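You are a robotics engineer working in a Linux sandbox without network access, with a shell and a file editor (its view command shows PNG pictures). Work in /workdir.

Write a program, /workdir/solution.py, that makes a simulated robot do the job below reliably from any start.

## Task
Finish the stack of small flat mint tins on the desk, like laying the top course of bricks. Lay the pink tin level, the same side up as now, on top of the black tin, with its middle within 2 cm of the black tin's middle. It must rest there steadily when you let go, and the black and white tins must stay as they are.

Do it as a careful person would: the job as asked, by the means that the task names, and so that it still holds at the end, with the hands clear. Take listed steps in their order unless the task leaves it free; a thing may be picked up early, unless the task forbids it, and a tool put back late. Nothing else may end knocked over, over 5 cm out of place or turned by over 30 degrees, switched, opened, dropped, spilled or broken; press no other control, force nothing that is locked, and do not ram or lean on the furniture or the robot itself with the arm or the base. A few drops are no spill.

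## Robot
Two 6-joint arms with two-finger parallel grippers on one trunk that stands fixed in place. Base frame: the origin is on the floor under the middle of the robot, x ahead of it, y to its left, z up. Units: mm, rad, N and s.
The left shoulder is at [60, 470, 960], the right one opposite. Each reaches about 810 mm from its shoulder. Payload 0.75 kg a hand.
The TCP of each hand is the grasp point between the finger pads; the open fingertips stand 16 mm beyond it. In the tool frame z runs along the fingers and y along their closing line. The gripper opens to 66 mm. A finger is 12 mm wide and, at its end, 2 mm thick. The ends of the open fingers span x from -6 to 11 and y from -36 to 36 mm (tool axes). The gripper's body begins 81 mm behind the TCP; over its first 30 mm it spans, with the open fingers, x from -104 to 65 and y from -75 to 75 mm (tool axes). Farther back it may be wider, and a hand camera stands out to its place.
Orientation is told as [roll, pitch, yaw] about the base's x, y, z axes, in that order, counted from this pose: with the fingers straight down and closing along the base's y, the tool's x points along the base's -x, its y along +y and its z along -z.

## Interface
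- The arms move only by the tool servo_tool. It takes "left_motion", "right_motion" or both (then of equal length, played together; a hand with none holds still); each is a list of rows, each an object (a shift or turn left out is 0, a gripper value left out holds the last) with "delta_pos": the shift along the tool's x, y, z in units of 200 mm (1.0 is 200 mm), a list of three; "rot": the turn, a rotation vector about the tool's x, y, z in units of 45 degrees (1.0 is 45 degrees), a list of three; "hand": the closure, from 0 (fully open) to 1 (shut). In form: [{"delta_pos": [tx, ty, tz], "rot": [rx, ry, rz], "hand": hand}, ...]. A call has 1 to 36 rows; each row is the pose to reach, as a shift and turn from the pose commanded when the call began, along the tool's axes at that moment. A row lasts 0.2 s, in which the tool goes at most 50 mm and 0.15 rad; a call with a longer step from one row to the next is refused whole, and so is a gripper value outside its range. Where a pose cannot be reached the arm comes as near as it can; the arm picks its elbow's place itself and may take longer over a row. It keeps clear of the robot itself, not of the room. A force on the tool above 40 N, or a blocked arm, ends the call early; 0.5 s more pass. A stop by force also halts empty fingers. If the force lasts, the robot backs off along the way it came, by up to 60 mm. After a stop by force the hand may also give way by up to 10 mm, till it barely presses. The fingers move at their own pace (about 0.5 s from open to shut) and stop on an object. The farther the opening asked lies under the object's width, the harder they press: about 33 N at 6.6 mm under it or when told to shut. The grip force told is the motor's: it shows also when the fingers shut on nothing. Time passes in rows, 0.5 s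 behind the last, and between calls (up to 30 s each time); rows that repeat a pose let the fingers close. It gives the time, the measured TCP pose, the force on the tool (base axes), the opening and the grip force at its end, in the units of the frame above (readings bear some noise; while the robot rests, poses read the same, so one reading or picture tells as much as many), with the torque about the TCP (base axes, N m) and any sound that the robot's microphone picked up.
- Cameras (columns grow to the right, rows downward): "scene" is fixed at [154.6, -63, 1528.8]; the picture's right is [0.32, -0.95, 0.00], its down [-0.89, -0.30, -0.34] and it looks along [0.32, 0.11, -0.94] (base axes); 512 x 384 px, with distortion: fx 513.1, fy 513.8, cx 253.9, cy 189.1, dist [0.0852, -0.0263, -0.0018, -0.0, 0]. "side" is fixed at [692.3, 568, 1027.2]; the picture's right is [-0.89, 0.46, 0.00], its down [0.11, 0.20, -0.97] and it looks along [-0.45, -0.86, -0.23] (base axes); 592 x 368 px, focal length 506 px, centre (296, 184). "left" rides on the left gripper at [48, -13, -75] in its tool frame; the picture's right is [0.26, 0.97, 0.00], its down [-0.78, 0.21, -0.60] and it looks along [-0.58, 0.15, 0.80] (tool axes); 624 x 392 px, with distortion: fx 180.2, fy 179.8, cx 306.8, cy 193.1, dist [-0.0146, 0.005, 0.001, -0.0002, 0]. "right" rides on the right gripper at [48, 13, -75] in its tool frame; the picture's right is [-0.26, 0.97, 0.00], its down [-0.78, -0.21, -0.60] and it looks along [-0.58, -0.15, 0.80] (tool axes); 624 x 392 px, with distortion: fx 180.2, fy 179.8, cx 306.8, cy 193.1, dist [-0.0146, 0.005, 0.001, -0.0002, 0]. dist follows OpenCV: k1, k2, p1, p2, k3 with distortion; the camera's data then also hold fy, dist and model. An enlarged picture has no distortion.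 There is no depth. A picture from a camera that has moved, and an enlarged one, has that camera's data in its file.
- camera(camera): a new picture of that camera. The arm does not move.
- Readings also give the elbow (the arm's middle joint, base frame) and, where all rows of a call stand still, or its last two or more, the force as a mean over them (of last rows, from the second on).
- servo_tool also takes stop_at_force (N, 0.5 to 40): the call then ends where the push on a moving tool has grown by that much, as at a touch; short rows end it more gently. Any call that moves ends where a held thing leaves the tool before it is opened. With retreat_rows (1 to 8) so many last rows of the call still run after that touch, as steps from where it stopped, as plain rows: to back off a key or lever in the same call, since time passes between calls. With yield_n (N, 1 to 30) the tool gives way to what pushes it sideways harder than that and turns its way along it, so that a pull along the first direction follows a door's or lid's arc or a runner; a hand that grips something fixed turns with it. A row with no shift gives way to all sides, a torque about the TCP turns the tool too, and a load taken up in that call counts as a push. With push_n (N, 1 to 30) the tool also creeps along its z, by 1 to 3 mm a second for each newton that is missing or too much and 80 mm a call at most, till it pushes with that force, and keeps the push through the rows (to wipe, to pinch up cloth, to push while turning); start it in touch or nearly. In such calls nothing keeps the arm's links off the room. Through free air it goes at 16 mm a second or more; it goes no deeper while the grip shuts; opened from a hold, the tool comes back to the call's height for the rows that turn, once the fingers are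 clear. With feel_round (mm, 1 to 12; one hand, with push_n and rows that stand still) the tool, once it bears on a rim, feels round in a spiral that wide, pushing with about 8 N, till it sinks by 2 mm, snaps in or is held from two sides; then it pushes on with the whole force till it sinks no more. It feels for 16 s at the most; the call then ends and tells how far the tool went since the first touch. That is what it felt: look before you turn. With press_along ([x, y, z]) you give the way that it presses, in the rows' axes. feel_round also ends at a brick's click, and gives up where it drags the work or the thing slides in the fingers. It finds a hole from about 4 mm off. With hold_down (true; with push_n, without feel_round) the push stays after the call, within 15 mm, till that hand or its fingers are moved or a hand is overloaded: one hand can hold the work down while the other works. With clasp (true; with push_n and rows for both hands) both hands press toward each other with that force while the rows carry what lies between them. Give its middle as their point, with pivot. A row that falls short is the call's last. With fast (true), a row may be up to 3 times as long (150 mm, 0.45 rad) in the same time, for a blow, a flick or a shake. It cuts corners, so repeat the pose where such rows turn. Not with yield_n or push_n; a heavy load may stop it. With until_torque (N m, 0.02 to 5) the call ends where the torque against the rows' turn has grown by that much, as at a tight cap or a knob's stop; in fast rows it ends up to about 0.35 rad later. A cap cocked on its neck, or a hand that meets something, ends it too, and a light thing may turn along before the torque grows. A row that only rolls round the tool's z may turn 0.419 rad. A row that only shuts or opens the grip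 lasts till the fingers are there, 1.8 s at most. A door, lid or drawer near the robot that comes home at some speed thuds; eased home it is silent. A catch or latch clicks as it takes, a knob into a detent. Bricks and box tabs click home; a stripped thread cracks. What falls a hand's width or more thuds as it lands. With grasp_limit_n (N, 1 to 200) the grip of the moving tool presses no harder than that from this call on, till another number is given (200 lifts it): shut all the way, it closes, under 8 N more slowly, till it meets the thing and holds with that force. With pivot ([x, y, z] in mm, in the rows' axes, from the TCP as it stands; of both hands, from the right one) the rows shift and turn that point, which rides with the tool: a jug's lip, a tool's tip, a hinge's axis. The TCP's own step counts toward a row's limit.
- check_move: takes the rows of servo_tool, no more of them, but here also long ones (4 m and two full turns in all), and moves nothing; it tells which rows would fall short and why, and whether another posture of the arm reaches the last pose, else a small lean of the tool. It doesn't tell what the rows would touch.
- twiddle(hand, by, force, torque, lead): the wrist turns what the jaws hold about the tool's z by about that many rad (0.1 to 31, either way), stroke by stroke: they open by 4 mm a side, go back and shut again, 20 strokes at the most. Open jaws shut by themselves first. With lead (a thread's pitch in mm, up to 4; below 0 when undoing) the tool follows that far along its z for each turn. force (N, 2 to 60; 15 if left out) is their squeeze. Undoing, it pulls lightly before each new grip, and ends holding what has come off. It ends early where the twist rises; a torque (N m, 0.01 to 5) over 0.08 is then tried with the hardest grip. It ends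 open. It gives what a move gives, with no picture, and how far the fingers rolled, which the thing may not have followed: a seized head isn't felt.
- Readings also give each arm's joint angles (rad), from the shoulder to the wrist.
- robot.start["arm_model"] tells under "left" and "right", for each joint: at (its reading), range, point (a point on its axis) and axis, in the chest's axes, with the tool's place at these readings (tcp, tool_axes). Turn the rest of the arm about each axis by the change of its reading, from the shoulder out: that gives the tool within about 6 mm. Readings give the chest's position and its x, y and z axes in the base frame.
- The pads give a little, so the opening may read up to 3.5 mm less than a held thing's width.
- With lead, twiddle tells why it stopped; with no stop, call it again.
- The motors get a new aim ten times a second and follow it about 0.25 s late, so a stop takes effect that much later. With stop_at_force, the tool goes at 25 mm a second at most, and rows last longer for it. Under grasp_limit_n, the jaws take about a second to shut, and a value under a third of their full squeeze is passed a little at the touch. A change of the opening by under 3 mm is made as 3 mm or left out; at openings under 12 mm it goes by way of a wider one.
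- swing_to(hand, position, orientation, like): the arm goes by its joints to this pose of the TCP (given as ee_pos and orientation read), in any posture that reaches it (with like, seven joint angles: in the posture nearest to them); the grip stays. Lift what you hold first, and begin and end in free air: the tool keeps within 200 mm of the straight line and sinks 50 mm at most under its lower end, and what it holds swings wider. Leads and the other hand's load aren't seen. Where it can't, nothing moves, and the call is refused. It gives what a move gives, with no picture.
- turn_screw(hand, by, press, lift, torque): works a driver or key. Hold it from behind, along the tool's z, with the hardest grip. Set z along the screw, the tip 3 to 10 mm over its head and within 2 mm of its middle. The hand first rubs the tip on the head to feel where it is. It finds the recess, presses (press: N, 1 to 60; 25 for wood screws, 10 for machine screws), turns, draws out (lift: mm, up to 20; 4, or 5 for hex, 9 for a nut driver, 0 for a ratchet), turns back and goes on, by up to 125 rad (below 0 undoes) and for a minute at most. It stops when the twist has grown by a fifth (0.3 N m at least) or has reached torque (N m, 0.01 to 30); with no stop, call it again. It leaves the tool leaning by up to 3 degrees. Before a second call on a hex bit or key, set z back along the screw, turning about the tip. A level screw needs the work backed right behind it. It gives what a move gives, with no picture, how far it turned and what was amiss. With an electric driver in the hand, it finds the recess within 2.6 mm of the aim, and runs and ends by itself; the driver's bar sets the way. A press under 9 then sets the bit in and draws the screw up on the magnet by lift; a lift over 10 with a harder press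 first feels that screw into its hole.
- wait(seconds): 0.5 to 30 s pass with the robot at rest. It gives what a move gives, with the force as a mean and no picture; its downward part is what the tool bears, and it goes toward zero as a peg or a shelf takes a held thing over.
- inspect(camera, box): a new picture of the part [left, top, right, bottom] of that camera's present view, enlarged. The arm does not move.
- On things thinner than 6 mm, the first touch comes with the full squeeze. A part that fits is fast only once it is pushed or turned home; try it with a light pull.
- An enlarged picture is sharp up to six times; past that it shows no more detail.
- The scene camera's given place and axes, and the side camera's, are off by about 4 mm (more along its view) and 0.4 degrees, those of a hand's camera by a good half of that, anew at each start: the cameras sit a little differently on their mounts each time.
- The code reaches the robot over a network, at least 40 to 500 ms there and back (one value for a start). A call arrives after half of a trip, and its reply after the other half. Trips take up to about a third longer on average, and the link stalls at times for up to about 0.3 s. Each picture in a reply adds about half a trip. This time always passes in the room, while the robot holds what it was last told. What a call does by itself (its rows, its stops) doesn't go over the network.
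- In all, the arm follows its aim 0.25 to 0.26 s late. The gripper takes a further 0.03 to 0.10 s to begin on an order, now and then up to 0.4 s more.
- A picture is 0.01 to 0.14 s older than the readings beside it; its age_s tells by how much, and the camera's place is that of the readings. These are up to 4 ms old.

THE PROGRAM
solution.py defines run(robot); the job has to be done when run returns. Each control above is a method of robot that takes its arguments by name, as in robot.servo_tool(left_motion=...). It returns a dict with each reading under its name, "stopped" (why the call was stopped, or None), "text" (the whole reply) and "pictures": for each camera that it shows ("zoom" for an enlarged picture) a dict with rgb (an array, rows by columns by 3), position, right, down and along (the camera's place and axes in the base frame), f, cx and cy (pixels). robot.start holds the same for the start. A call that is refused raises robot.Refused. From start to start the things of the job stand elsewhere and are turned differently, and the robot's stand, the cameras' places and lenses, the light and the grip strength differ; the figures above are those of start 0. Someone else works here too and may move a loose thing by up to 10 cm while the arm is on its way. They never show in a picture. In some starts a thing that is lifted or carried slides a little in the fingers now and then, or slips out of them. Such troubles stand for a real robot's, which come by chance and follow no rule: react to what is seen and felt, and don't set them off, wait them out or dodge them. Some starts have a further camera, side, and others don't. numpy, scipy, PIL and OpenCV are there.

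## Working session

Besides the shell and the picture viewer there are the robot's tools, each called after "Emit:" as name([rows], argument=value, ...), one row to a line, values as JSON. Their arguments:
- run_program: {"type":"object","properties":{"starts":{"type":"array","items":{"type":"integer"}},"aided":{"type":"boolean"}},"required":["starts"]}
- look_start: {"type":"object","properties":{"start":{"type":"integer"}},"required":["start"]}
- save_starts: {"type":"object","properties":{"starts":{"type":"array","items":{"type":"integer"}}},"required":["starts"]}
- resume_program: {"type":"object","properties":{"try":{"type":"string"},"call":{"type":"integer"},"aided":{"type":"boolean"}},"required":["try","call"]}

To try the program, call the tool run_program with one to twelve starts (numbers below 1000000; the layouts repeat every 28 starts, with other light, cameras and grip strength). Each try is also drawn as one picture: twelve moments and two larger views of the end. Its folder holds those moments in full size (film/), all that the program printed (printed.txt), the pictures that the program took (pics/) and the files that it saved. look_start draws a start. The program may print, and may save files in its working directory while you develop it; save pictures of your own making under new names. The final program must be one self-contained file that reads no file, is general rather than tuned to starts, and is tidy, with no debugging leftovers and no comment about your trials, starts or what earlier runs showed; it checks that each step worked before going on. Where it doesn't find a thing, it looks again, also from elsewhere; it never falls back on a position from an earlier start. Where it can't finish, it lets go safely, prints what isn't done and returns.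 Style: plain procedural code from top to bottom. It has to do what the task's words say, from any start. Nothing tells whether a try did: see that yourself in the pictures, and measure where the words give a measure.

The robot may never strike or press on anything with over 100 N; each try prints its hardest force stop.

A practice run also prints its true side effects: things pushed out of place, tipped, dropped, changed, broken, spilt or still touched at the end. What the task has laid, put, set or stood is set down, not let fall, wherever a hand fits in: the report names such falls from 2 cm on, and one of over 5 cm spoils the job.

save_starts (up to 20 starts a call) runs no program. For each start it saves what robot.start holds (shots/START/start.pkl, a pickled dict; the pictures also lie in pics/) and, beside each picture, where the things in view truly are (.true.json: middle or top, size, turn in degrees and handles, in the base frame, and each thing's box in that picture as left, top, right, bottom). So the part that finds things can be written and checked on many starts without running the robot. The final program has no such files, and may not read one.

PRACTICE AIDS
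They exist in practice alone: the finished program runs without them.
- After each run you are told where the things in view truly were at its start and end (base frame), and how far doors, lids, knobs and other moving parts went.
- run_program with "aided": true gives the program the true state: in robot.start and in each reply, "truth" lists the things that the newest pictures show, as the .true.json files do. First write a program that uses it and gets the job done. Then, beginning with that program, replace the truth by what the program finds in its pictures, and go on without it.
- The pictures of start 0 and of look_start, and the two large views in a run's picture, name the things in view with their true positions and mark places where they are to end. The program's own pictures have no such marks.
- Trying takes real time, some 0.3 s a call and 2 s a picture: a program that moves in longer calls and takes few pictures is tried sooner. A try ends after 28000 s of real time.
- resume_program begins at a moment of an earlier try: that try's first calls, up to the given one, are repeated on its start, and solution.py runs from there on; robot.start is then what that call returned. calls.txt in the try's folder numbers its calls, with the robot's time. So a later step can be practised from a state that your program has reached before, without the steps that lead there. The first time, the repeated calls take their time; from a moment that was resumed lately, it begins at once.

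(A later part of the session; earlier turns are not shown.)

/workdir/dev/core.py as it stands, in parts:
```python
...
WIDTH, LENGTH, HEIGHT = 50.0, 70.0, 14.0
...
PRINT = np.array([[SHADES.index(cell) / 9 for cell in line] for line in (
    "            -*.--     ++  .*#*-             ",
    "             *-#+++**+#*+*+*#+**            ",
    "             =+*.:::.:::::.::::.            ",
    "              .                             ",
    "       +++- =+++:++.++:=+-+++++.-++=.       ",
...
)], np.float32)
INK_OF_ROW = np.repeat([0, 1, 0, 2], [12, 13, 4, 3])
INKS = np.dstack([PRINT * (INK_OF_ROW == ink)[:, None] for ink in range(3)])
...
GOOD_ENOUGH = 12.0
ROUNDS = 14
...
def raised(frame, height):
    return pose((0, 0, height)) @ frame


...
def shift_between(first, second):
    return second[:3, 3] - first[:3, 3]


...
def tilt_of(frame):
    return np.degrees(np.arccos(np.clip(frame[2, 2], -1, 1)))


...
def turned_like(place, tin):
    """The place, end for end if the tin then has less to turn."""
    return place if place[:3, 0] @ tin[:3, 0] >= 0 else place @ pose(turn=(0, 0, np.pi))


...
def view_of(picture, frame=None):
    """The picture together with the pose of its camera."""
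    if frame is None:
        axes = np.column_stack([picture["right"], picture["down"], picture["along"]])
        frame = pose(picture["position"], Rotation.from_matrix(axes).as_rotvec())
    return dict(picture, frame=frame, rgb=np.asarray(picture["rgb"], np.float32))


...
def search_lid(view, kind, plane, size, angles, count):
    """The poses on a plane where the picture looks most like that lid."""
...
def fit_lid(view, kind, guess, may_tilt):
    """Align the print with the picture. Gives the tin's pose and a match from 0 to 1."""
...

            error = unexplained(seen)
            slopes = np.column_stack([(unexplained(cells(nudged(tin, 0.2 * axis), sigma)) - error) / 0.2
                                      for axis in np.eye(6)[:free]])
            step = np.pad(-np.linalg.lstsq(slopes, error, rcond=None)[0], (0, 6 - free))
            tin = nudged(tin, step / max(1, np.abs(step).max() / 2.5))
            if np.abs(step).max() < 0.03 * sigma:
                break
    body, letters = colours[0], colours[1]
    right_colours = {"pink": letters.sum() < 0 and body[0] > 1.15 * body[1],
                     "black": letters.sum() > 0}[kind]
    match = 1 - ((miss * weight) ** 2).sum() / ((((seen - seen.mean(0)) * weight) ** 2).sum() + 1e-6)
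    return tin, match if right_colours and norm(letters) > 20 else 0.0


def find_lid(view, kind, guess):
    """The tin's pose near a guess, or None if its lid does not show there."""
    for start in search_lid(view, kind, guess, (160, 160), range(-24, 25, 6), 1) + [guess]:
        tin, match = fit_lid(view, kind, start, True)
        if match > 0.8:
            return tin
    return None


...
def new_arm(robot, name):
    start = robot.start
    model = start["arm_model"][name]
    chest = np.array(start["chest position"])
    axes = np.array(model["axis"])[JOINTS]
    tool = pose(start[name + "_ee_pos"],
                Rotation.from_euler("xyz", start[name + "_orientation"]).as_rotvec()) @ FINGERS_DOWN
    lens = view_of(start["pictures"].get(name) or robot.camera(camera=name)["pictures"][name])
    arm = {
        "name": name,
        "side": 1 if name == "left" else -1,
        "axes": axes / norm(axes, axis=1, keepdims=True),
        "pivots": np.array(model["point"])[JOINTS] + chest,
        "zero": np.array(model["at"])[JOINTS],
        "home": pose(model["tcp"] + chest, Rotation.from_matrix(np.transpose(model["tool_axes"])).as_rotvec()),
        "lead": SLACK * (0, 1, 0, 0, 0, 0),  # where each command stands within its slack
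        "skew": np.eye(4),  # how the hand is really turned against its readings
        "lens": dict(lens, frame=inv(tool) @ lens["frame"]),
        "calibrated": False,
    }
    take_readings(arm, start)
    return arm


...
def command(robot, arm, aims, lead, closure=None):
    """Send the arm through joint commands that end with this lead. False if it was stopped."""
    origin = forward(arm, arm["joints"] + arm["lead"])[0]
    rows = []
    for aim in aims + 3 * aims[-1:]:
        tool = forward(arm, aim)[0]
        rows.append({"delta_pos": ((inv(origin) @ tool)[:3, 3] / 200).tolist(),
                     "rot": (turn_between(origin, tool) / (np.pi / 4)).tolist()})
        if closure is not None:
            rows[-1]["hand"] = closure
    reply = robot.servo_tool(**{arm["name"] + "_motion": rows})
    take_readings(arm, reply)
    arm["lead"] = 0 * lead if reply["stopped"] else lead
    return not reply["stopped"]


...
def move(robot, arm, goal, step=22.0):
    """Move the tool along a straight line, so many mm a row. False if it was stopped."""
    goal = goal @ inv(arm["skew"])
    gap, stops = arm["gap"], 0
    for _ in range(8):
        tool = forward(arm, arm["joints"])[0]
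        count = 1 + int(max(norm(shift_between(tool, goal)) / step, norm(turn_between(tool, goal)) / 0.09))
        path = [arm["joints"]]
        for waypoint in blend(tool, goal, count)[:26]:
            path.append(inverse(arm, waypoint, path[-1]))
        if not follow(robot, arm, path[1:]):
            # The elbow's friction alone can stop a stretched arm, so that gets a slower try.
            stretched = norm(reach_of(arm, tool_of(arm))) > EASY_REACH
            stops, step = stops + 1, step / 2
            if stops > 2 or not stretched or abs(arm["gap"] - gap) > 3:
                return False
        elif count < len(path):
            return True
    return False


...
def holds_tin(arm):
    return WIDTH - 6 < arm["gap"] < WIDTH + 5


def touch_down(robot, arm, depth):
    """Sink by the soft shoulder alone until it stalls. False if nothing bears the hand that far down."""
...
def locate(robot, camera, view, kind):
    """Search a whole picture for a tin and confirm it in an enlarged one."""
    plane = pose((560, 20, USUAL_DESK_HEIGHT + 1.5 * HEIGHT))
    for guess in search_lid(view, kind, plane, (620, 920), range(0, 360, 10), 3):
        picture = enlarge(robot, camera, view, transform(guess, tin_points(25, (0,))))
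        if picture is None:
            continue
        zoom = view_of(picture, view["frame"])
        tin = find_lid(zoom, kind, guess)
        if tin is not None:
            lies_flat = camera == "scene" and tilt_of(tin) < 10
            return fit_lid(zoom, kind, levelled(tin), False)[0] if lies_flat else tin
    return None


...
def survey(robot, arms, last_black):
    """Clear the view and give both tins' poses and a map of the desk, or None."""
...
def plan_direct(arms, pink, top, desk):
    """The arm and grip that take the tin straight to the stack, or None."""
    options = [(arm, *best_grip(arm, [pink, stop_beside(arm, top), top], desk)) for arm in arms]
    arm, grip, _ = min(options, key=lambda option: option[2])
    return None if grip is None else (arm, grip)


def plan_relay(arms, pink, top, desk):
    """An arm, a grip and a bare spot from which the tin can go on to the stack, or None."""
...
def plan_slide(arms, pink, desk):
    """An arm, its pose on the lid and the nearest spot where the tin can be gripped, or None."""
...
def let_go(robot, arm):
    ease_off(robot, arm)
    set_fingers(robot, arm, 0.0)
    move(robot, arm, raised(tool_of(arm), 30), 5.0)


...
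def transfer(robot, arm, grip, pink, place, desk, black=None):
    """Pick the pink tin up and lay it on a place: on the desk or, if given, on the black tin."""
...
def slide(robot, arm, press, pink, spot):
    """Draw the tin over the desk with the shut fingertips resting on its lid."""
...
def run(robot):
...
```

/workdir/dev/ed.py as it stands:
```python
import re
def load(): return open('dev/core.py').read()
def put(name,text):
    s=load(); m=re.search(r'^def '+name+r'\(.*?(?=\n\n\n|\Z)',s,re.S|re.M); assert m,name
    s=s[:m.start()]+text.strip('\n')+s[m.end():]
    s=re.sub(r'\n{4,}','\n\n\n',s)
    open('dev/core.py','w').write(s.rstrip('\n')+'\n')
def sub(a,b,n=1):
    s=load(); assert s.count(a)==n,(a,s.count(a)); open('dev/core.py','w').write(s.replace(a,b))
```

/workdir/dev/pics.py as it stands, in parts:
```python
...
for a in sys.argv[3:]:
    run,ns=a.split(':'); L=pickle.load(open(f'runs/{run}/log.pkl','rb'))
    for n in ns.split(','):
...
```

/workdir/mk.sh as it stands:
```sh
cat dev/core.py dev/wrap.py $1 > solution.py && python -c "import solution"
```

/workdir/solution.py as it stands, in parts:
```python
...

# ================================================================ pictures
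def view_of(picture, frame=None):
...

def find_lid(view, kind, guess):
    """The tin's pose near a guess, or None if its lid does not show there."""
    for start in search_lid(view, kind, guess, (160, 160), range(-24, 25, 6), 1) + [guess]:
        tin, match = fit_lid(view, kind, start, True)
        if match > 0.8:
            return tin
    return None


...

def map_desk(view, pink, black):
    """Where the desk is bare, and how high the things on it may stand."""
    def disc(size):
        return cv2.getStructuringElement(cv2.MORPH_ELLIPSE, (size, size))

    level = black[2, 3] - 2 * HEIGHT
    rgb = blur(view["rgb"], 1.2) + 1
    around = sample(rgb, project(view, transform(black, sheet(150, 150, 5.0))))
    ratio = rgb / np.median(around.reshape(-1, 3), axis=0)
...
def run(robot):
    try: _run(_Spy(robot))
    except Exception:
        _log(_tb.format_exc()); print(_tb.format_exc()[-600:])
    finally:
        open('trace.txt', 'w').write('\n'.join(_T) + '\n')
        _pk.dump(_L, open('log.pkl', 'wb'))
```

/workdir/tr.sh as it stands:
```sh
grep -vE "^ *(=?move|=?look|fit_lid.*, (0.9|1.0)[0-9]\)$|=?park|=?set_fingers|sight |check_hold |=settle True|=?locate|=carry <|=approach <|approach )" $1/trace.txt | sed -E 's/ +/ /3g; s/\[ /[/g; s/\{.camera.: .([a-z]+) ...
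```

```bash
cd /workdir && sh tr.sh runs/007_start57 150 | grep -vE "inspect|plan_route|carry |settle " | head -120
```

```text
survey  (left, right) None
      #1 t4.5 l rows 19 at [298.7, 400.6, 1004.6] [-1.7 -1.1 -0.1] F [12.5, -5.1, 1.8] gap 65.9/0.1 
      #2 t7.9 r rows 13 at [297.9, -399.9, 1006.2] [1.4 -1.6 0.1] F [11.0, 4.2, 5.4] gap 65.9/0.1 
  #3 camera scene [([545.0, -66.0, 732.0], 180.0), ([480.0, -90.0, 746.0], 180.0)]
=survey (<[533.4 -66.2 738.3] [0. 0. -179.6]>, <[468.6 -90.1 752.3] [0. 0. -180.]>, {})
plan_direct (left, right) <[533.4 -66.2 738.3] [0. 0. -179.6]> <[468.6 -90.1 766.3] [0. 0. -180.]> {} -> None [0.0s]
plan_relay (left, right) <[533.4 -66.2 738.3] [0. 0. -179.6]> <[468.6 -90.1 766.3] [0. 0. -180.]> {} -> None [0.0s]
plan_slide (left, right) <[533.4 -66.2 738.3] [0. 0. -179.6]> {} -> (right, <[5. 8.2 13.4] [19.5 15.9 92.3]>, <[551.4 -72.2 738.3] [0. 0. -179.6]>) [0
slide  right <[5. 8.2 13.4] [19.5 15.9 92.3]> <[533.4 -66.2 738.3] [0. 0. -179.6]> <[551.4 -72.2 738.3] [0. 0. -179.6]>
      #6 t16.4 r rows 23 at [529.8, -77.0, 875.1] [18. 15. -87.8] F [-17.2, -15.9, -1.1] gap 65.9/0.0 
      #7 t18.8 r rows 8 at [528.3, -74.9, 829.6] [19.4 15.8 -87.5] F [3.1, 1.0, 5.5] gap 65.9/0.0 
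        fit_camera_mount {} 65.90 -> None
    =sight <[544.3 -64.9 739.5] [0. 0. -179.6]> skew [0.7 -0.9 -2.7] tips [12. 1.2 75.9]
      #9 t21.9 r rows 8 at [539.6, -74.1, 786.7] [19.7 17.8 -89.5] F [-15.1, -11.7, 4.0] gap 65.9/0.0 
        fit_camera_mount {} 65.90 -> <[46.2 11.4 -73.9] [-36.6 0. 104.8]>
    =sight <[545.2 -67.3 739.3] [0. 0. -179.6]> skew [0.7 -1.8 -3. ] tips [0.4 -1.6 34. ]
    #11 t24.5 r rows 4 at [539.5, -73.9, 786.7] [19.7 17.9 -89.6] F [-13.0, -11.7, 4.7] gap 0.0/22.9 
      #12 t27.3 r rows 10 at [540.9, -74.6, 761.2] [19.9 18.6 -89.3] F [2.4, 3.4, 5.0] gap 0.0/23.8 
  touch_down  right 20
    #13 t29.2 r rows 5 at [539.9, -75.6, 757.0] [19.7 18.4 -89.4] F [-0.8, -1.2, 5.0] gap 0.0/24.1 
    #14 t31.0 r rows 5 at [539.4, -75.9, 755.7] [19.6 18.3 -89.4] F [1.8, 2.7, 4.3] gap 0.0/23.5 
    #15 t33.0 r rows 5 at [539.4, -75.9, 755.5] [19.7 18.4 -89.4] F [-9.2, -6.2, 5.7] gap 0.0/23.1 
    #16 t34.8 r rows 5 at [539.4, -75.9, 755.4] [19.7 18.4 -89.4] F [-2.7, -0.6, 9.0] gap 0.0/23.8 
  =touch_down True
    #17 t37.9 r rows 11 at [553.4, -77.0, 755.2] [19.3 18.3 -89.1] F [-18.9, -10.4, 8.3] gap 0.0/23.5 
=slide True
survey  (left, right) <[468.6 -90.1 752.3] [0. 0. -180.]>
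      #18 t41.7 r rows 15 at [554.9, -83.3, 869.4] [18.7 17.9 -89.8] F [-1.5, -0.6, -8.6] gap 0.0/23.7 
      #19 t47.3 r rows 24 at [299.5, -400.3, 1005.4] [2.1 0.4 -2.8] F [11.7, 4.7, 1.6] gap 0.0/24.0 
      #20 t49.3 r rows 4 at [298.7, -401.8, 1005.5] [1.8 0.6 -2.8] F [8.9, 2.6, 1.8] gap 65.9/0.1 
  #21 camera scene [([559.0, -70.0, 732.0], 180.0), ([480.0, -90.0, 746.0], 180.0)]
=survey (<[547.7 -70.3 738.3] [0. 0. -179.8]>, <[468.6 -90.1 752.3] [0. 0. -180.]>, {})
plan_direct (left, right) <[547.7 -70.3 738.3] [0. 0. -179.8]> <[468.6 -90.1 766.3] [0. 0. -180.]> {} -> (right, <[0. 11.5 3.9] [0. 30. 90.]>) [0.0s]
transfer  right <[0. 11.5 3.9] [0. 30. 90.]> <[547.7 -70.3 738.3] [0. 0. -179.8]> <[468.6 -90.1 766.3] [0. 0. -180.]> {} <[468.6 -90.1 752.3] [0. 0. -
  pick  right <[547.7 -70.3 738.3] [0. 0. -179.8]> <[0. 11.5 3.9] [0. 30. 90.]>
        #24 t57.8 r rows 24 at [547.5, -82.7, 866.9] [-2.6 30.7 -94.3] F [-20.6, -12.8, 0.9] gap 65.9/0.1 
        #25 t60.4 r rows 9 at [547.7, -81.8, 818.2] [-1.2 31.8 -93.4] F [5.1, 2.8, 4.7] gap 65.9/0.1 
      =sight <[560.9 -71.7 739.9] [0. 0. -179.8]> skew [0.4 -1.1 -2.8] tips [13.1 -1.3 66.8]
        #27 t63.4 r rows 8 at [560.8, -82.4, 778.4] [-1. 31.2 -92.7] F [-23.1, -13.7, 4.0] gap 65.9/0.1 
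      =sight <[559.7 -71.5 739.6] [0. 0. -179.8]> skew [1.2 -1.8 -2.2] tips [-0.8 -0.5 26.9]
      #29 t66.4 r rows 8 at [560.5, -84.0, 759.0] [-0.4 31.4 -92.9] F [7.5, 4.6, 3.5] gap 65.9/0.1 
    =sight <[560.3 -71.1 739.4] [0. 0. -179.8]> skew [-0.1 -2.6 -2.9] tips [-0.1 1.2 7.9]
      #31 t69.3 r rows 8 at [560.1, -82.1, 745.9] [-1.5 32.5 -92.4] F [-24.9, -12.2, 6.2] gap 65.9/0.1 
    =sight <[560.6 -70.8 740.1] [0. 0. -179.8]> skew [0.5 -2.7 -2.5] tips [0.6 -0.7 -5.3]
      #33 t71.8 r rows 5 at [560.7, -82.5, 742.0] [-1.5 33. -93.4] F [25.4, 14.2, -9.8] gap 65.9/0.1 
    =sight <[560.1 -70.5 739.8] [0. 0. -179.8]> skew [0.6 -2.6 -2.5] tips [-0.4 -0.2 -9.1]
      #35 t74.1 r rows 4 at [560.6, -82.8, 741.7] [-1.4 32.9 -93.4] F [26.6, 14.1, -3.8] gap 48.8/30.1 
      #36 t75.7 r rows 4 at [560.6, -82.8, 741.7] [-1.4 32.9 -93.4] F [25.3, 14.7, -3.6] gap 48.8/30.4 
  =pick <[560.1 -70.5 739.8] [0. 0. -179.8]>
        #37 t78.2 r rows 8 at [559.6, -84.3, 782.9] [-1.1 32.5 -93.1] F [23.1, 12.3, -8.9] gap 48.8/29.9 
    =check_hold <[-0.5 11.4 2.7] [-1.7 29.6 89.5]> tips [-0.1 0. -9.2] tin <[559.2 -72.9 779.8] [-0.2 1.4 179.6]>
        #39 t82.2 r rows 13 at [472.3, -23.7, 783.8] [-1.8 31.7 -92.9] F [18.3, 14.6, -7.3] gap 48.8/30.3 
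    =check_hold <[-0.5 11.4 2.7] [-1.6 29.5 89.3]> tips [-0.2 0. -9.2] tin <[471.8 -12.6 781.2] [0.3 0.6 -179.6]>
  =sight <[481. -90.8 755. ] [0. 0. -180.]> skew [1.2 -0.6 -2.3] tips [9. -78.5 17.4]
  put_down  right <[-0.5 11.4 2.7] [-1.6 29.5 89.3]> <[481. -90.8 769. ] [0. 0. -180.]>
          #42 t86.3 r rows 11 at [481.7, -99.2, 786.2] [-2.1 30.5 -93.4] F [16.7, 10.9, -7.4] gap 48.8/30.2 
      =check_hold <[-0.4 11.5 2.6] [-1.2 30.2 89.6]> tips [-0.2 0.1 -9.2] tin <[481. -87.7 783.6] [0.3 -0.6 -179.9]>
        #44 t89.0 r rows 7 at [481.2, -103.1, 779.0] [-1.6 30.8 -93.4] F [4.2, 2.6, 4.0] gap 48.8/30.2 
      #45 t91.4 r rows 8 at [481.7, -103.3, 772.8] [-1.2 31. -92.8] F [-11.9, -6.8, 4.8] gap 48.8/29.9 
    touch_down  right 22
      #46 t93.2 r rows 5 at [481.9, -103.7, 770.8] [-1.1 30.8 -92.5] F [-14.0, -8.8, 5.3] gap 48.8/30.0 
      #47 t95.1 r rows 5 at [482.7, -103.1, 770.4] [-1.2 30.8 -93. ] F [-14.7, -9.4, 6.4] gap 48.8/30.2 
      #48 t96.9 r rows 5 at [483.0, -102.9, 770.4] [-1.2 30.9 -93.1] F [-4.8, -3.1, 7.6] gap 48.8/30.0 
      #49 t98.7 r rows 5 at [483.6, -102.7, 770.0] [-1.1 31. -93.1] F [-12.2, -8.2, 8.8] gap 48.8/29.9 
    =touch_down True
    =check_hold <[-0.4 11.4 2.7] [-1.2 28.8 89.7]> tips [-0.2 0.2 -9.3] tin <[482.9 -91.4 767. ] [-1.5 0.1 179.7]>
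    let_go  right
      #51 t101.0 r rows 4 at [483.8, -102.6, 770.0] [-1.2 30.9 -93.3] F [-1.4, -1.8, -0.1] gap 48.8/29.9 
        #52 t102.8 r rows 4 at [483.1, -103.6, 769.4] [-1.2 30.6 -92.9] F [0.6, -0.8, -1.3] gap 65.9/0.0 
        #53 t105.9 r rows 11 at [480.8, -104.1, 797.4] [-1.7 30.6 -93. ] F [1.4, 2.6, -7.7] gap 65.9/0.0 
    =let_go None
  =put_down True
=transfer True
survey  (left, right) <[468.6 -90.1 752.3] [0. 0. -180.]>
      #54 t108.9 r rows 11 at [479.4, -104.0, 879.1] [-1.8 30.6 -93. ] F [-1.4, 0.0, -8.5] gap 65.9/0.0 
      #55 t114.4 r rows 23 at [298.6, -398.8, 1004.3] [2.3 -0.5 -2.5] F [11.3, 5.3, 1.8] gap 65.9/0.1 
  #56 camera scene [([482.0, -90.0, 760.0], -180.0), ([481.0, -89.0, 746.0], 179.0)]
    fit_lid {} black <[603.7 -20. 751. ] [0. 0. -86.]> True -> (<[604. -19.7 755.2] [-7.5 7.8 -85.8]>, 0.00)
    fit_lid {} black <[604. -22. 751.] [0. 0. -80.]> True -> (<[604.2 -20. 749.7] [-5.8 6.4 -85.4]>, 0.00)
=survey (<[444.5 -119.8 556.5] [0. 0. -179.9]>, <[667.4 -283.1 570.5] [29. 18.6 -147.2]>, {})
plan_direct (left, right) <[444.5 -119.8 556.5] [0. 0. -179.9]> <[667.4 -283.1 584.5] [29. 18.6 -147.2]> {} -> None [0.0s]
plan_relay (left, right) <[444.5 -119.8 556.5] [0. 0. -179.9]> <[667.4 -283.1 584.5] [29. 18.6 -147.2]> {} -> None [0.0s]
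plan_slide (left, right) <[444.5 -119.8 556.5] [0. 0. -179.9]> {} -> (right, <[3. 6.7 14.8] [11.2 10. 90.9]>, <[432.5 -131.8 556.5] [0. 0. -179.9]>) [
slide  right <[3. 6.7 14.8] [11.2 10. 90.9]> <[444.5 -119.8 556.5] [0. 0. -179.9]> <[432.5 -131.8 556.5] [0. 0. -179.9]>
      #60 t122.8 r rows 24 at [415.6, -175.0, 747.3] [10. 6.9 -78.3] F [6.1, 4.0, 6.0] gap 65.9/0.3 stopped in row 20 (right hand): the force on the t
  =approach None
=slide False
survey  (left, right) <[667.4 -283.1 570.5] [29. 18.6 -147.2]>
      #61 t126.9 r rows 16 at [413.8, -175.9, 878.4] [9.8 7.1 -78.4] F [-1.3, -0.1, -8.9] gap 65.9/0.0 
      #62 t131.5 r rows 19 at [299.1, -401.0, 1001.4] [2. -0.3 -2.3] F [11.0, 4.4, 1.9] gap 65.9/0.0 
  #63 camera scene [([482.0, -90.0, 760.0], -180.0), ([481.0, -89.0, 746.0], 179.0)]
    fit_lid {} black <[603.7 -20. 751. ] [0. 0. -86.]> True -> (<[604. -20.2 747.4] [8.8 -15.9 -86. ]>, 0.00)
    fit_lid {} black <[604. -22. 751.] [0. 0. -80.]> True -> (<[603.3 -19.7 760.3] [14.4 -16.5 -86.5]>, 0.00)
=survey (<[444.1 -120.2 553.5] [0. 0. -179.9]>, <[667.7 -283.6 567.5] [20. 20.5 -150. ]>, {})
plan_direct (left, right) <[444.1 -120.2 553.5] [0. 0. -179.9]> <[667.7 -283.6 581.5] [20. 20.5 -150. ]> {} -> None [0.0s]
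plan_relay (left, right) <[444.1 -120.2 553.5] [0. 0. -179.9]> <[667.7 -283.6 581.5] [20. 20.5 -150. ]> {} -> None [0.0s]
plan_slide (left, right) <[444.1 -120.2 553.5] [0. 0. -179.9]> {} -> (right, <[3. 6.7 14.8] [11.2 10. 90.9]>, <[432.1 -132.2 553.5] [0. 0. -179.9]>) [
slide  right <[3. 6.7 14.8] [11.2 10. 90.9]> <[444.1 -120.2 553.5] [0. 0. -179.9]> <[432.1 -132.2 553.5] [0. 0. -179.9]>
      #67 t139.9 r rows 24 at [417.2, -175.6, 747.2] [9.8 7. -78. ] F [5.0, 2.7, 8.0] gap 65.9/0.1 stopped in row 20 (right hand): the force on the to
  =approach None
=slide False
survey  (left, right) <[667.7 -283.6 567.5] [20. 20.5 -150. ]>
      #68 t143.9 r rows 16 at [414.9, -177.8, 878.0] [10.2 7.2 -78.2] F [-0.1, -1.5, -9.1] gap 65.9/0.1 
      #69 t148.5 r rows 19 at [300.0, -400.6, 1003.1] [1.8 0.1 -2. ] F [11.2, 4.9, 2.6] gap 65.9/0.0 
  #70 camera scene [([482.0, -90.0, 760.0], -180.0), ([481.0, -89.0, 746.0], 179.0)]
    fit_lid {} black <[603.7 -20. 751. ] [0. 0. -86.]> True -> (<[603.9 -20.1 750.4] [10.2 -15.4 -86. ]>, 0.00)
    fit_lid {} black <[604. -22. 751.] [0. 0. -80.]> True -> (<[604.4 -19.7 742.2] [3.6 -11. -85.7]>, 0.00)
=survey (<[443.3 -121.1 547.5] [0. 0. -179.9]>, <[668.4 -285.6 561.5] [22.2 17.7 -150.8]>, {})
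plan_direct (left, right) <[443.3 -121.1 547.5] [0. 0. -179.9]> <[668.4 -285.6 575.5] [22.2 17.7 -150.8]> {} -> None [0.0s]
plan_relay (left, right) <[443.3 -121.1 547.5] [0. 0. -179.9]> <[668.4 -285.6 575.5] [22.2 17.7 -150.8]> {} -> None [0.0s]
plan_slide (left, right) <[443.3 -121.1 547.5] [0. 0. -179.9]> {} -> (right, <[3. 6.7 14.8] [11.2 10. 90.9]>, <[431.3 -133.1 547.5] [0. 0. -179.9]>) [
slide  right <[3. 6.7 14.8] [11.2 10. 90.9]> <[443.3 -121.1 547.5] [0. 0. -179.9]> <[431.3 -133.1 547.5] [0. 0. -179.9]>
      #74 t156.9 r rows 24 at [415.0, -179.1, 747.2] [9.7 7.1 -76.3] F [4.6, 2.7, 6.5] gap 65.9/0.4 stopped in row 20 (right hand): the force on the t
  =approach None
=slide False
survey  (left, right) <[668.4 -285.6 561.5] [22.2 17.7 -150.8]>
      #75 t160.9 r rows 16 at [412.0, -180.6, 877.6] [10. 7.4 -76.7] F [-0.6, -1.0, -7.8] gap 65.9/0.1 
      #76 t165.5 r rows 19 at [299.6, -399.8, 1003.9] [1.8 -0.3 -2.3] F [10.4, 4.9, 0.9] gap 65.9/0.0 
  #77 camera scene [([482.0, -90.0, 760.0], -180.0), ([481.0, -89.0, 746.0], 179.0)]
    fit_lid {} black <[603.7 -20. 751. ] [0. 0. -86.]> True -> (<[603.8 -19.3 755.3] [9.5 -14.5 -86.2]>, 0.00)
```

View /workdir/runs/007_start57/film.png

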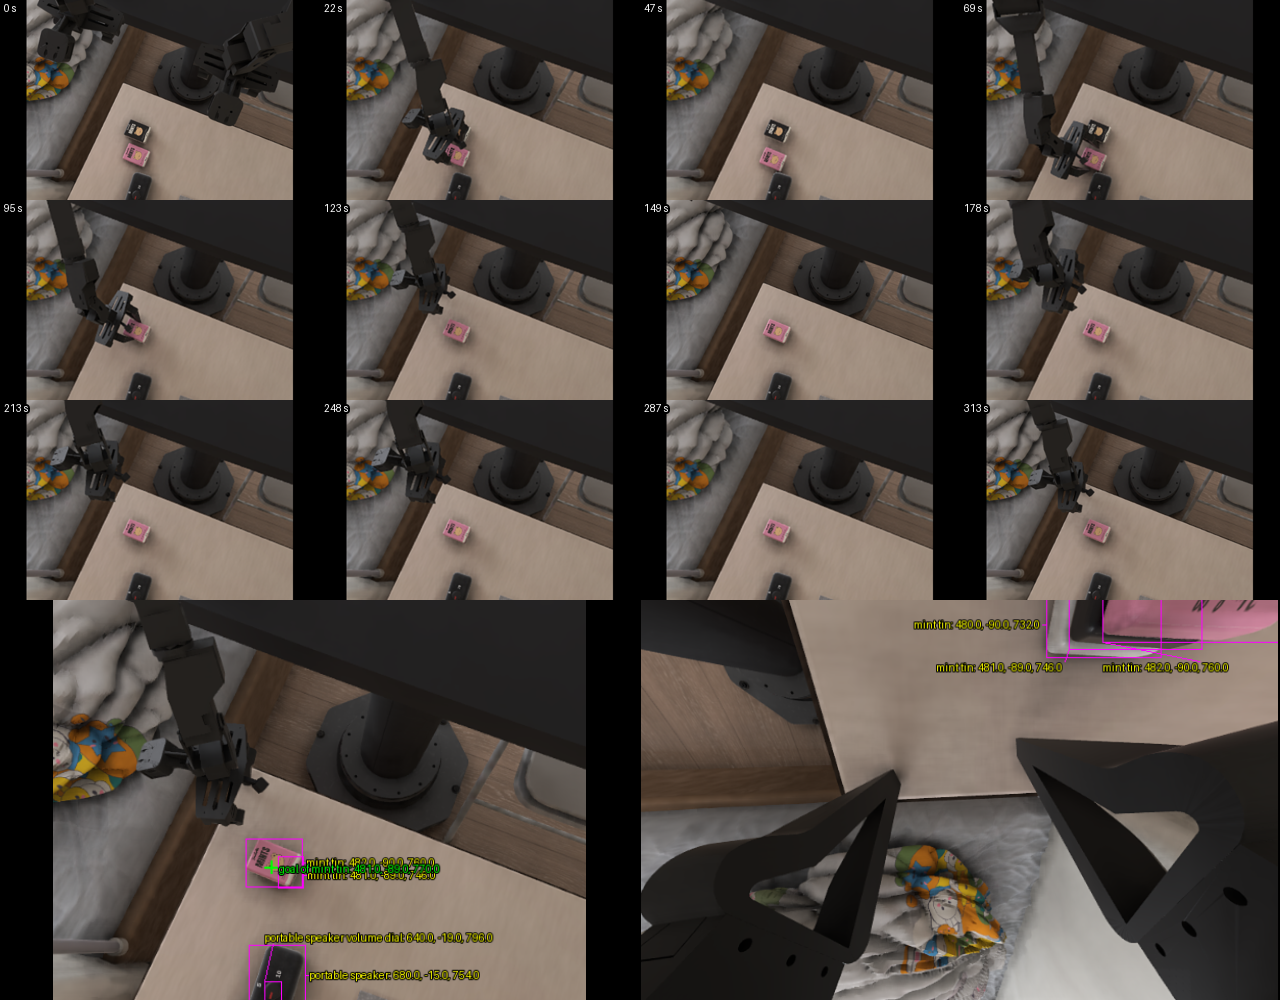

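```bash
cd /workdir && cat > dev/replay.py <<'E'
import pickle,os,sys,glob,numpy as np
class Replay:
    class Refused(Exception): pass
    def __init__(s,L): s.L=L; s.n=0; s.start=L[0][2]
    def __getattr__(s,name):
        def call(**k):
            s.n+=1; assert s.L[s.n][0]==name,(s.n,name); return s.L[s.n][2]
        return call
def harvest(run):
    out=run+'/fits.pkl'
    if not os.path.exists(out):
        L=pickle.load(open(run+'/log.pkl','rb')); src=open(run+'/solution.py').read()
        G={'print':lambda *a:None}; exec(src.replace("open('trace.txt', 'w')","open('/dev/null','w')").replace("_pk.dump(_L, open('log.pkl', 'wb'))","pass"),G); R=Replay(L); rec=[]
        for name in ('find_lid','fit_camera_mount','map_desk'):
            def mk(name,f):
                def g(view,*a):
                    r=f(view,*a); n=R.n
                    if name=='map_desk': n=max(i for i in range(n+1) if L[i][0]=='camera' and L[i][1]['camera']=='scene')
                    rec.append((name,n,view['frame'].copy(),a,None if name=='map_desk' else r)); return r
                return g
            G[name]=mk(name,G[name])
        G['run'](R)
        pickle.dump([(name,n,list(L[n][2]['pictures'].values())[0],fr,a,r,L[n][2].get('truth')) for name,n,fr,a,r in rec],open(out,'wb'))
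    return pickle.load(open(out,'rb'))
if __name__=='__main__':
    from multiprocessing import Pool
    def h(r): return len(harvest(r))
    print(Pool(2).map(h,sys.argv[1:]))
E
export OMP_NUM_THREADS=1 OPENBLAS_NUM_THREADS=1; time python dev/replay.py runs/00[567]_*
```

```text
[20, 21, 34, 15, 30, 44, 25, 31, 32, 18, 23, 37, 68]
real	0m54.157s
user	1m26.418s
sys	0m1.545s
```

```bash
cd /workdir && cat > /tmp/e.py <<'E'
exec(open('dev/ed.py').read())
sub('''    match = 1 - ((miss * weight) ** 2).sum() / ((((seen - seen.mean(0)) * weight) ** 2).sum() + 1e-6)
    return tin, match if right_colours and norm(letters) > 20 else 0.0
''','''    # The match is taken on the strokes of the large letters, which nothing else resembles.
    strokes = [np.diff(image.reshape(PRINT.shape)[4:10], axis=1).ravel() for image in (seen @ letters, basis[:, 1])]
    match = strokes[0] @ strokes[1] / (norm(strokes[0]) * norm(strokes[1]) + 1e-6)
    return tin, match if right_colours and norm(letters) > 15 else 0.0
''')
E
python /tmp/e.py; cat > dev/p2.py <<'E'
exec(open('dev/core.py').read())
import sys,pickle
from multiprocessing import Pool
cv2.setNumThreads(1)
np.set_printoptions(precision=1,suppress=True,linewidth=220)
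def job(run):
    o=[]
    for name,n,pic,fr,a,r,truth in pickle.load(open(run+'/fits.pkl','rb')):
        if name!='find_lid': continue
        v=view_of(pic,fr); kind,guess=a[:2]
        ms=[fit_lid(v,kind,s,True) for s in search_lid(v, kind, guess, (160, 160), range(-24, 25, 6), 1) + [guess]]
        T,m=max(ms,key=lambda x:x[1])
        o.append(f"{kind[0]}{'s' if fr[2,3]>1200 else 'h'}{int(m*100)}"+('' if r is not None else '-')+(f'(#{n})' if 0.3<m<0.95 else ''))
    return run[5:]+' '+' '.join(o)
for l in Pool(2).imap(job,sys.argv[1:]): print(l)
E
export OMP_NUM_THREADS=1 OPENBLAS_NUM_THREADS=1; python dev/p2.py runs/00[567]_*
```

```text
005_start0 ps99 bs99 ph99 ph0- ps99 bs99 ph99 ph99 ph99 ph98 ph95 ph94(#31) bh98 ph94(#34) ph93(#43) ps99
006_start1 ps99 bs99 ph98 ph0- ps99 bs99 ph99 ph99 ph99 ph98 ph98 ph98 ph98 bh99 ph98 ph98 ps99
006_start11 ps99 bs99 ph99 ph0- ps99 bs99 ph99 ph99 ph99 ph99 ph98 ph98 ph98 ph98 ps99 bs99 ph99 ph99 ph98 ph98 ph98 ph97 ph97 bh99 ph97 ph97 ps99
006_start2 ps99 bs99 ph99 ph99 ph99 ph98 ph94(#19) ph96 bh99 ph95 ph95 ps99
006_start3 ps99 bs99 ph99 ph99 ph99 ph98 ph98 ph98 ph98 ph98 ps99 bs99 ph99 ph99 ph99 ph99 ph98 ph98 ph98 ph98 bh97 ph98 ph98 ps99
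006_start5 ps99 bs99 ph99 ph0- ps99 bs99 ph99 ph99 ph99 ph99 ph98 ph99 ph98 ph98 ph98 ph98 ps99 bs99 ph99 ph99 ph98 ph98 ph97 ps99 bs99 ph98 ph98 ph98 ph96 ph93(#98) ph94(#101) bh98 ph94(#104) ph94(#114) ps99
006_start8 ps99 bs99 ph99 ph99 ph99 ph99 ph98 ps99 bs99 ph98 ph99 ph98 ph98 ph97 ph97 bh99 ph97 ph97 ps99
007_start12 ps99 bs99 ph99 ph99 ph99 ph99 ph98 ph98 ph98 ph98 ps99 bs99 ph99 ph99 ph99 ph98 ph98 ph98 ph98 bh99 ph98 ph98 ps99 bs0- bs0- bs11-
007_start16 ps99 bs99 ph99 ph99 ph99 ph99 ph98 ph98 ph98 ph98 ps99 bs99 ph98 ph99 ph98 ph98 ph98 ph97 ph97 ph97 bh99 ph97 ph97 ps99 bs0- bs0- bs0-
007_start23 ps99 bs99 ph99 ph99 ph98 ph97 ph93(#19) ph95 bh99 ph95 ph93(#33) ps99 bs0- bs0- bs0-
007_start29 ps99 bs99 ph98 ph97 ps99 bs99 ph99 ph99 ph98 ph97 ph94(#36) ph95 bh99 ph94(#41) ph94(#49) ps99 bs0- bs0- bs0-
007_start5 ps99 bs99 ph99 ph99 ps99 bs99 ph99 ph99 ph99 ph99 ph98 ph98 ph98 ph98 ps99 bs99 ph99 ph99 ph98 ph98 ph97 ph95 ph94(#74) bh99 ph93(#77) ph94(#85) ps99 bs0- bs0- bs0-
007_start57 ps98 bs99 ph98 ph98 ps99 bs99 ph99 ph98 ph98 ph97 ph97 ph95 ph95 bh99 ph96 ph95 ps99 bs0- bs9 ps99 bs0- bs16 ps99 bs0- bs14 ps99 bs0- bs13 ps99 bs0- bs14 ps99 bs0- bs14 ps99 bs0- bs13 ps99 bs0- bs13 ps99 bs0- bs12 ps99 bs0- bs12 ps99 bs0- bs9 ps99 bs0- bs13
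```

```bash
cd /workdir && cat > /tmp/e.py <<'E'
exec(open('dev/ed.py').read())
s=load(); a=s.index('    body, letters = colours[0]'); b=s.index('\n\n\ndef find_lid')
sub(s[a:b],'''    body, letters = colours[0], colours[1]
    right_colours = {"pink": letters.sum() < -20 and body[0] > 1.1 * body[1], "black": letters.sum() > 20}[kind]
    whole = 1 - ((miss * weight) ** 2).sum() / ((((seen - seen.mean(0)) * weight) ** 2).sum() + 1e-6)
    # Nothing else on a desk has the strokes of the large letters.
    first, second = (np.diff(image.reshape(PRINT.shape)[LETTER_ROWS]).ravel()
                     for image in (seen @ letters, basis[:, 1]))
    strokes = first @ second / (norm(first) * norm(second) + 1e-6)
    return tin, min(whole, strokes) if right_colours else 0.0''')
sub('INK_OF_ROW =','LETTER_ROWS = slice(4, 10)\nINK_OF_ROW =')
sub('''        if tin is not None:
            lies_flat''','''        if tin is not None and abs(tin[2, 3] - plane[2, 3]) < 70:
            lies_flat''')
sub('''    reply = robot.servo_tool(**{arm["name"] + "_motion": rows})
''','''    try:
        reply = robot.servo_tool(**{arm["name"] + "_motion": rows})
    except robot.Refused:
        return False
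''')
sub('''            if stops > 2 or not stretched or abs(arm["gap"] - gap) > 3:
                return False
''','''            if abs(arm["gap"] - gap) > 3:
                return False
            if stops > 2 or not stretched:
                arm["blocked"] += 1
                return False
''')
sub('''        "calibrated": False,
''','''        "calibrated": False,
        "blocked": 0,
''')
put('run','''
def advance(robot, arms, pink, black, top, desk):
    """Take the next step toward the stack. False if there is none."""
    if plan := plan_direct(arms, pink, top, desk):
        arm, grip = plan
        transfer(robot, arm, grip, pink, top, desk, black)
    elif plan := plan_relay(arms, pink, top, desk):
        arm, grip, spot = plan
        transfer(robot, arm, grip, pink, spot, desk)
    elif plan := plan_slide(arms, pink, desk):
        arm, press, spot = plan
        slide(robot, arm, press, pink, spot)
    else:
        return False
    if holds_tin(arm):  # The step broke off: set the tin down where it is.
        for _ in range(4):
            if touch_down(robot, arm, 60):
                break
        let_go(robot, arm)
    return True


def run(robot):
    arms = [new_arm(robot, "left"), new_arm(robot, "right")]
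    black = None
    for rounds_left in range(ROUNDS, -1, -1):
        found = survey(robot, arms, black)
        if found is None:
            print("Not done: the lids of the pink and the black tin were not both found.")
            return
        pink, black, desk = found
        top = turned_like(raised(black, HEIGHT), pink)
        if norm(shift_between(pink, top)) < GOOD_ENOUGH and tilt_of(pink) < 5:
            print("Done: the pink tin lies on the black tin.")
            return
        blocked = sum(arm["blocked"] for arm in arms) > 2
        if blocked or not rounds_left or not advance(robot, arms, pink, black, top, desk):
            break
    print(f"Not done: the pink tin is {norm(shift_between(pink, top)):.0f} mm from its place on the black tin.")
''')
E
python /tmp/e.py; sh mk.sh; cat > dev/brief.py <<'E'
import sys,re
for run in sys.argv[1:]:
    o=[]
    for l in open(run+'/trace.txt'):
        l=l.strip()
        m=re.match(r'plan_(direct|relay|slide).*-> \((l|r)\w+, <\[.*?\] \[(.*?)\]',l)
        if m: o.append('| '+m[1]+'-'+m[2]+m[3].split()[1])
        if re.match(r'=(sight|check_hold|pick|carry|scout) None|=(settle|touch_down|put_down|move|slide) False',l): o.append(l[1:].split()[0]+'!')
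        if re.match(r'check_hold.*-> None',l): o.append('lost!')
        if l.startswith('fit_camera') and l.endswith('None'): o.append('cal!')
        if l.startswith('scout'): o.append('scout')
        if 'REFUSED' in l or 'Traceback' in l: o.append(l[:60])
        m=re.match(r'(#\d+) t.*gap \S+ +(\S.*)',l)
        if m: o.append(m[1]+' '+m[2][-60:])
        m=re.match(r'=check_hold <\[.*?\] \[(.*?)\]> tips \[(.*?)\]',l)
        if l.startswith('=pick'): last=None
        if m:
            v=[float(x) for x in (m[1]+' '+m[2]).split()]
            if last and max(abs(a-b) for a,b in zip(v,last))>3: o.append('slid'+str([round(a-b) for a,b in zip(v,last)]).replace(' ',''))
            last=v
    print(run[5:],*o)
E
python dev/brief.py runs/007_start{5,12,16,23,29}
```

```text
007_start5 | slide-l11.9 | relay-l35. | direct-r35. cal!
007_start12 | relay-l35. | direct-r20.
007_start16 | relay-l20. | direct-r25.
007_start23 | direct-r35.
007_start29 | slide-r15.5 | direct-r35.Traceback (most recent call last):
  File "/tmp/e.py", line 11, in <module>
    sub('INK_OF_ROW =','LETTER_ROWS = slice(4, 10)\nINK_OF_ROW =')
    ~~~^^^^^^^^^^^^^^^^^^^^^^^^^^^^^^^^^^^^^^^^^^^^^^^^^^^^^^^^^^^
  File "<string>", line 9, in sub
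AssertionError: ('INK_OF_ROW =', 2)
```

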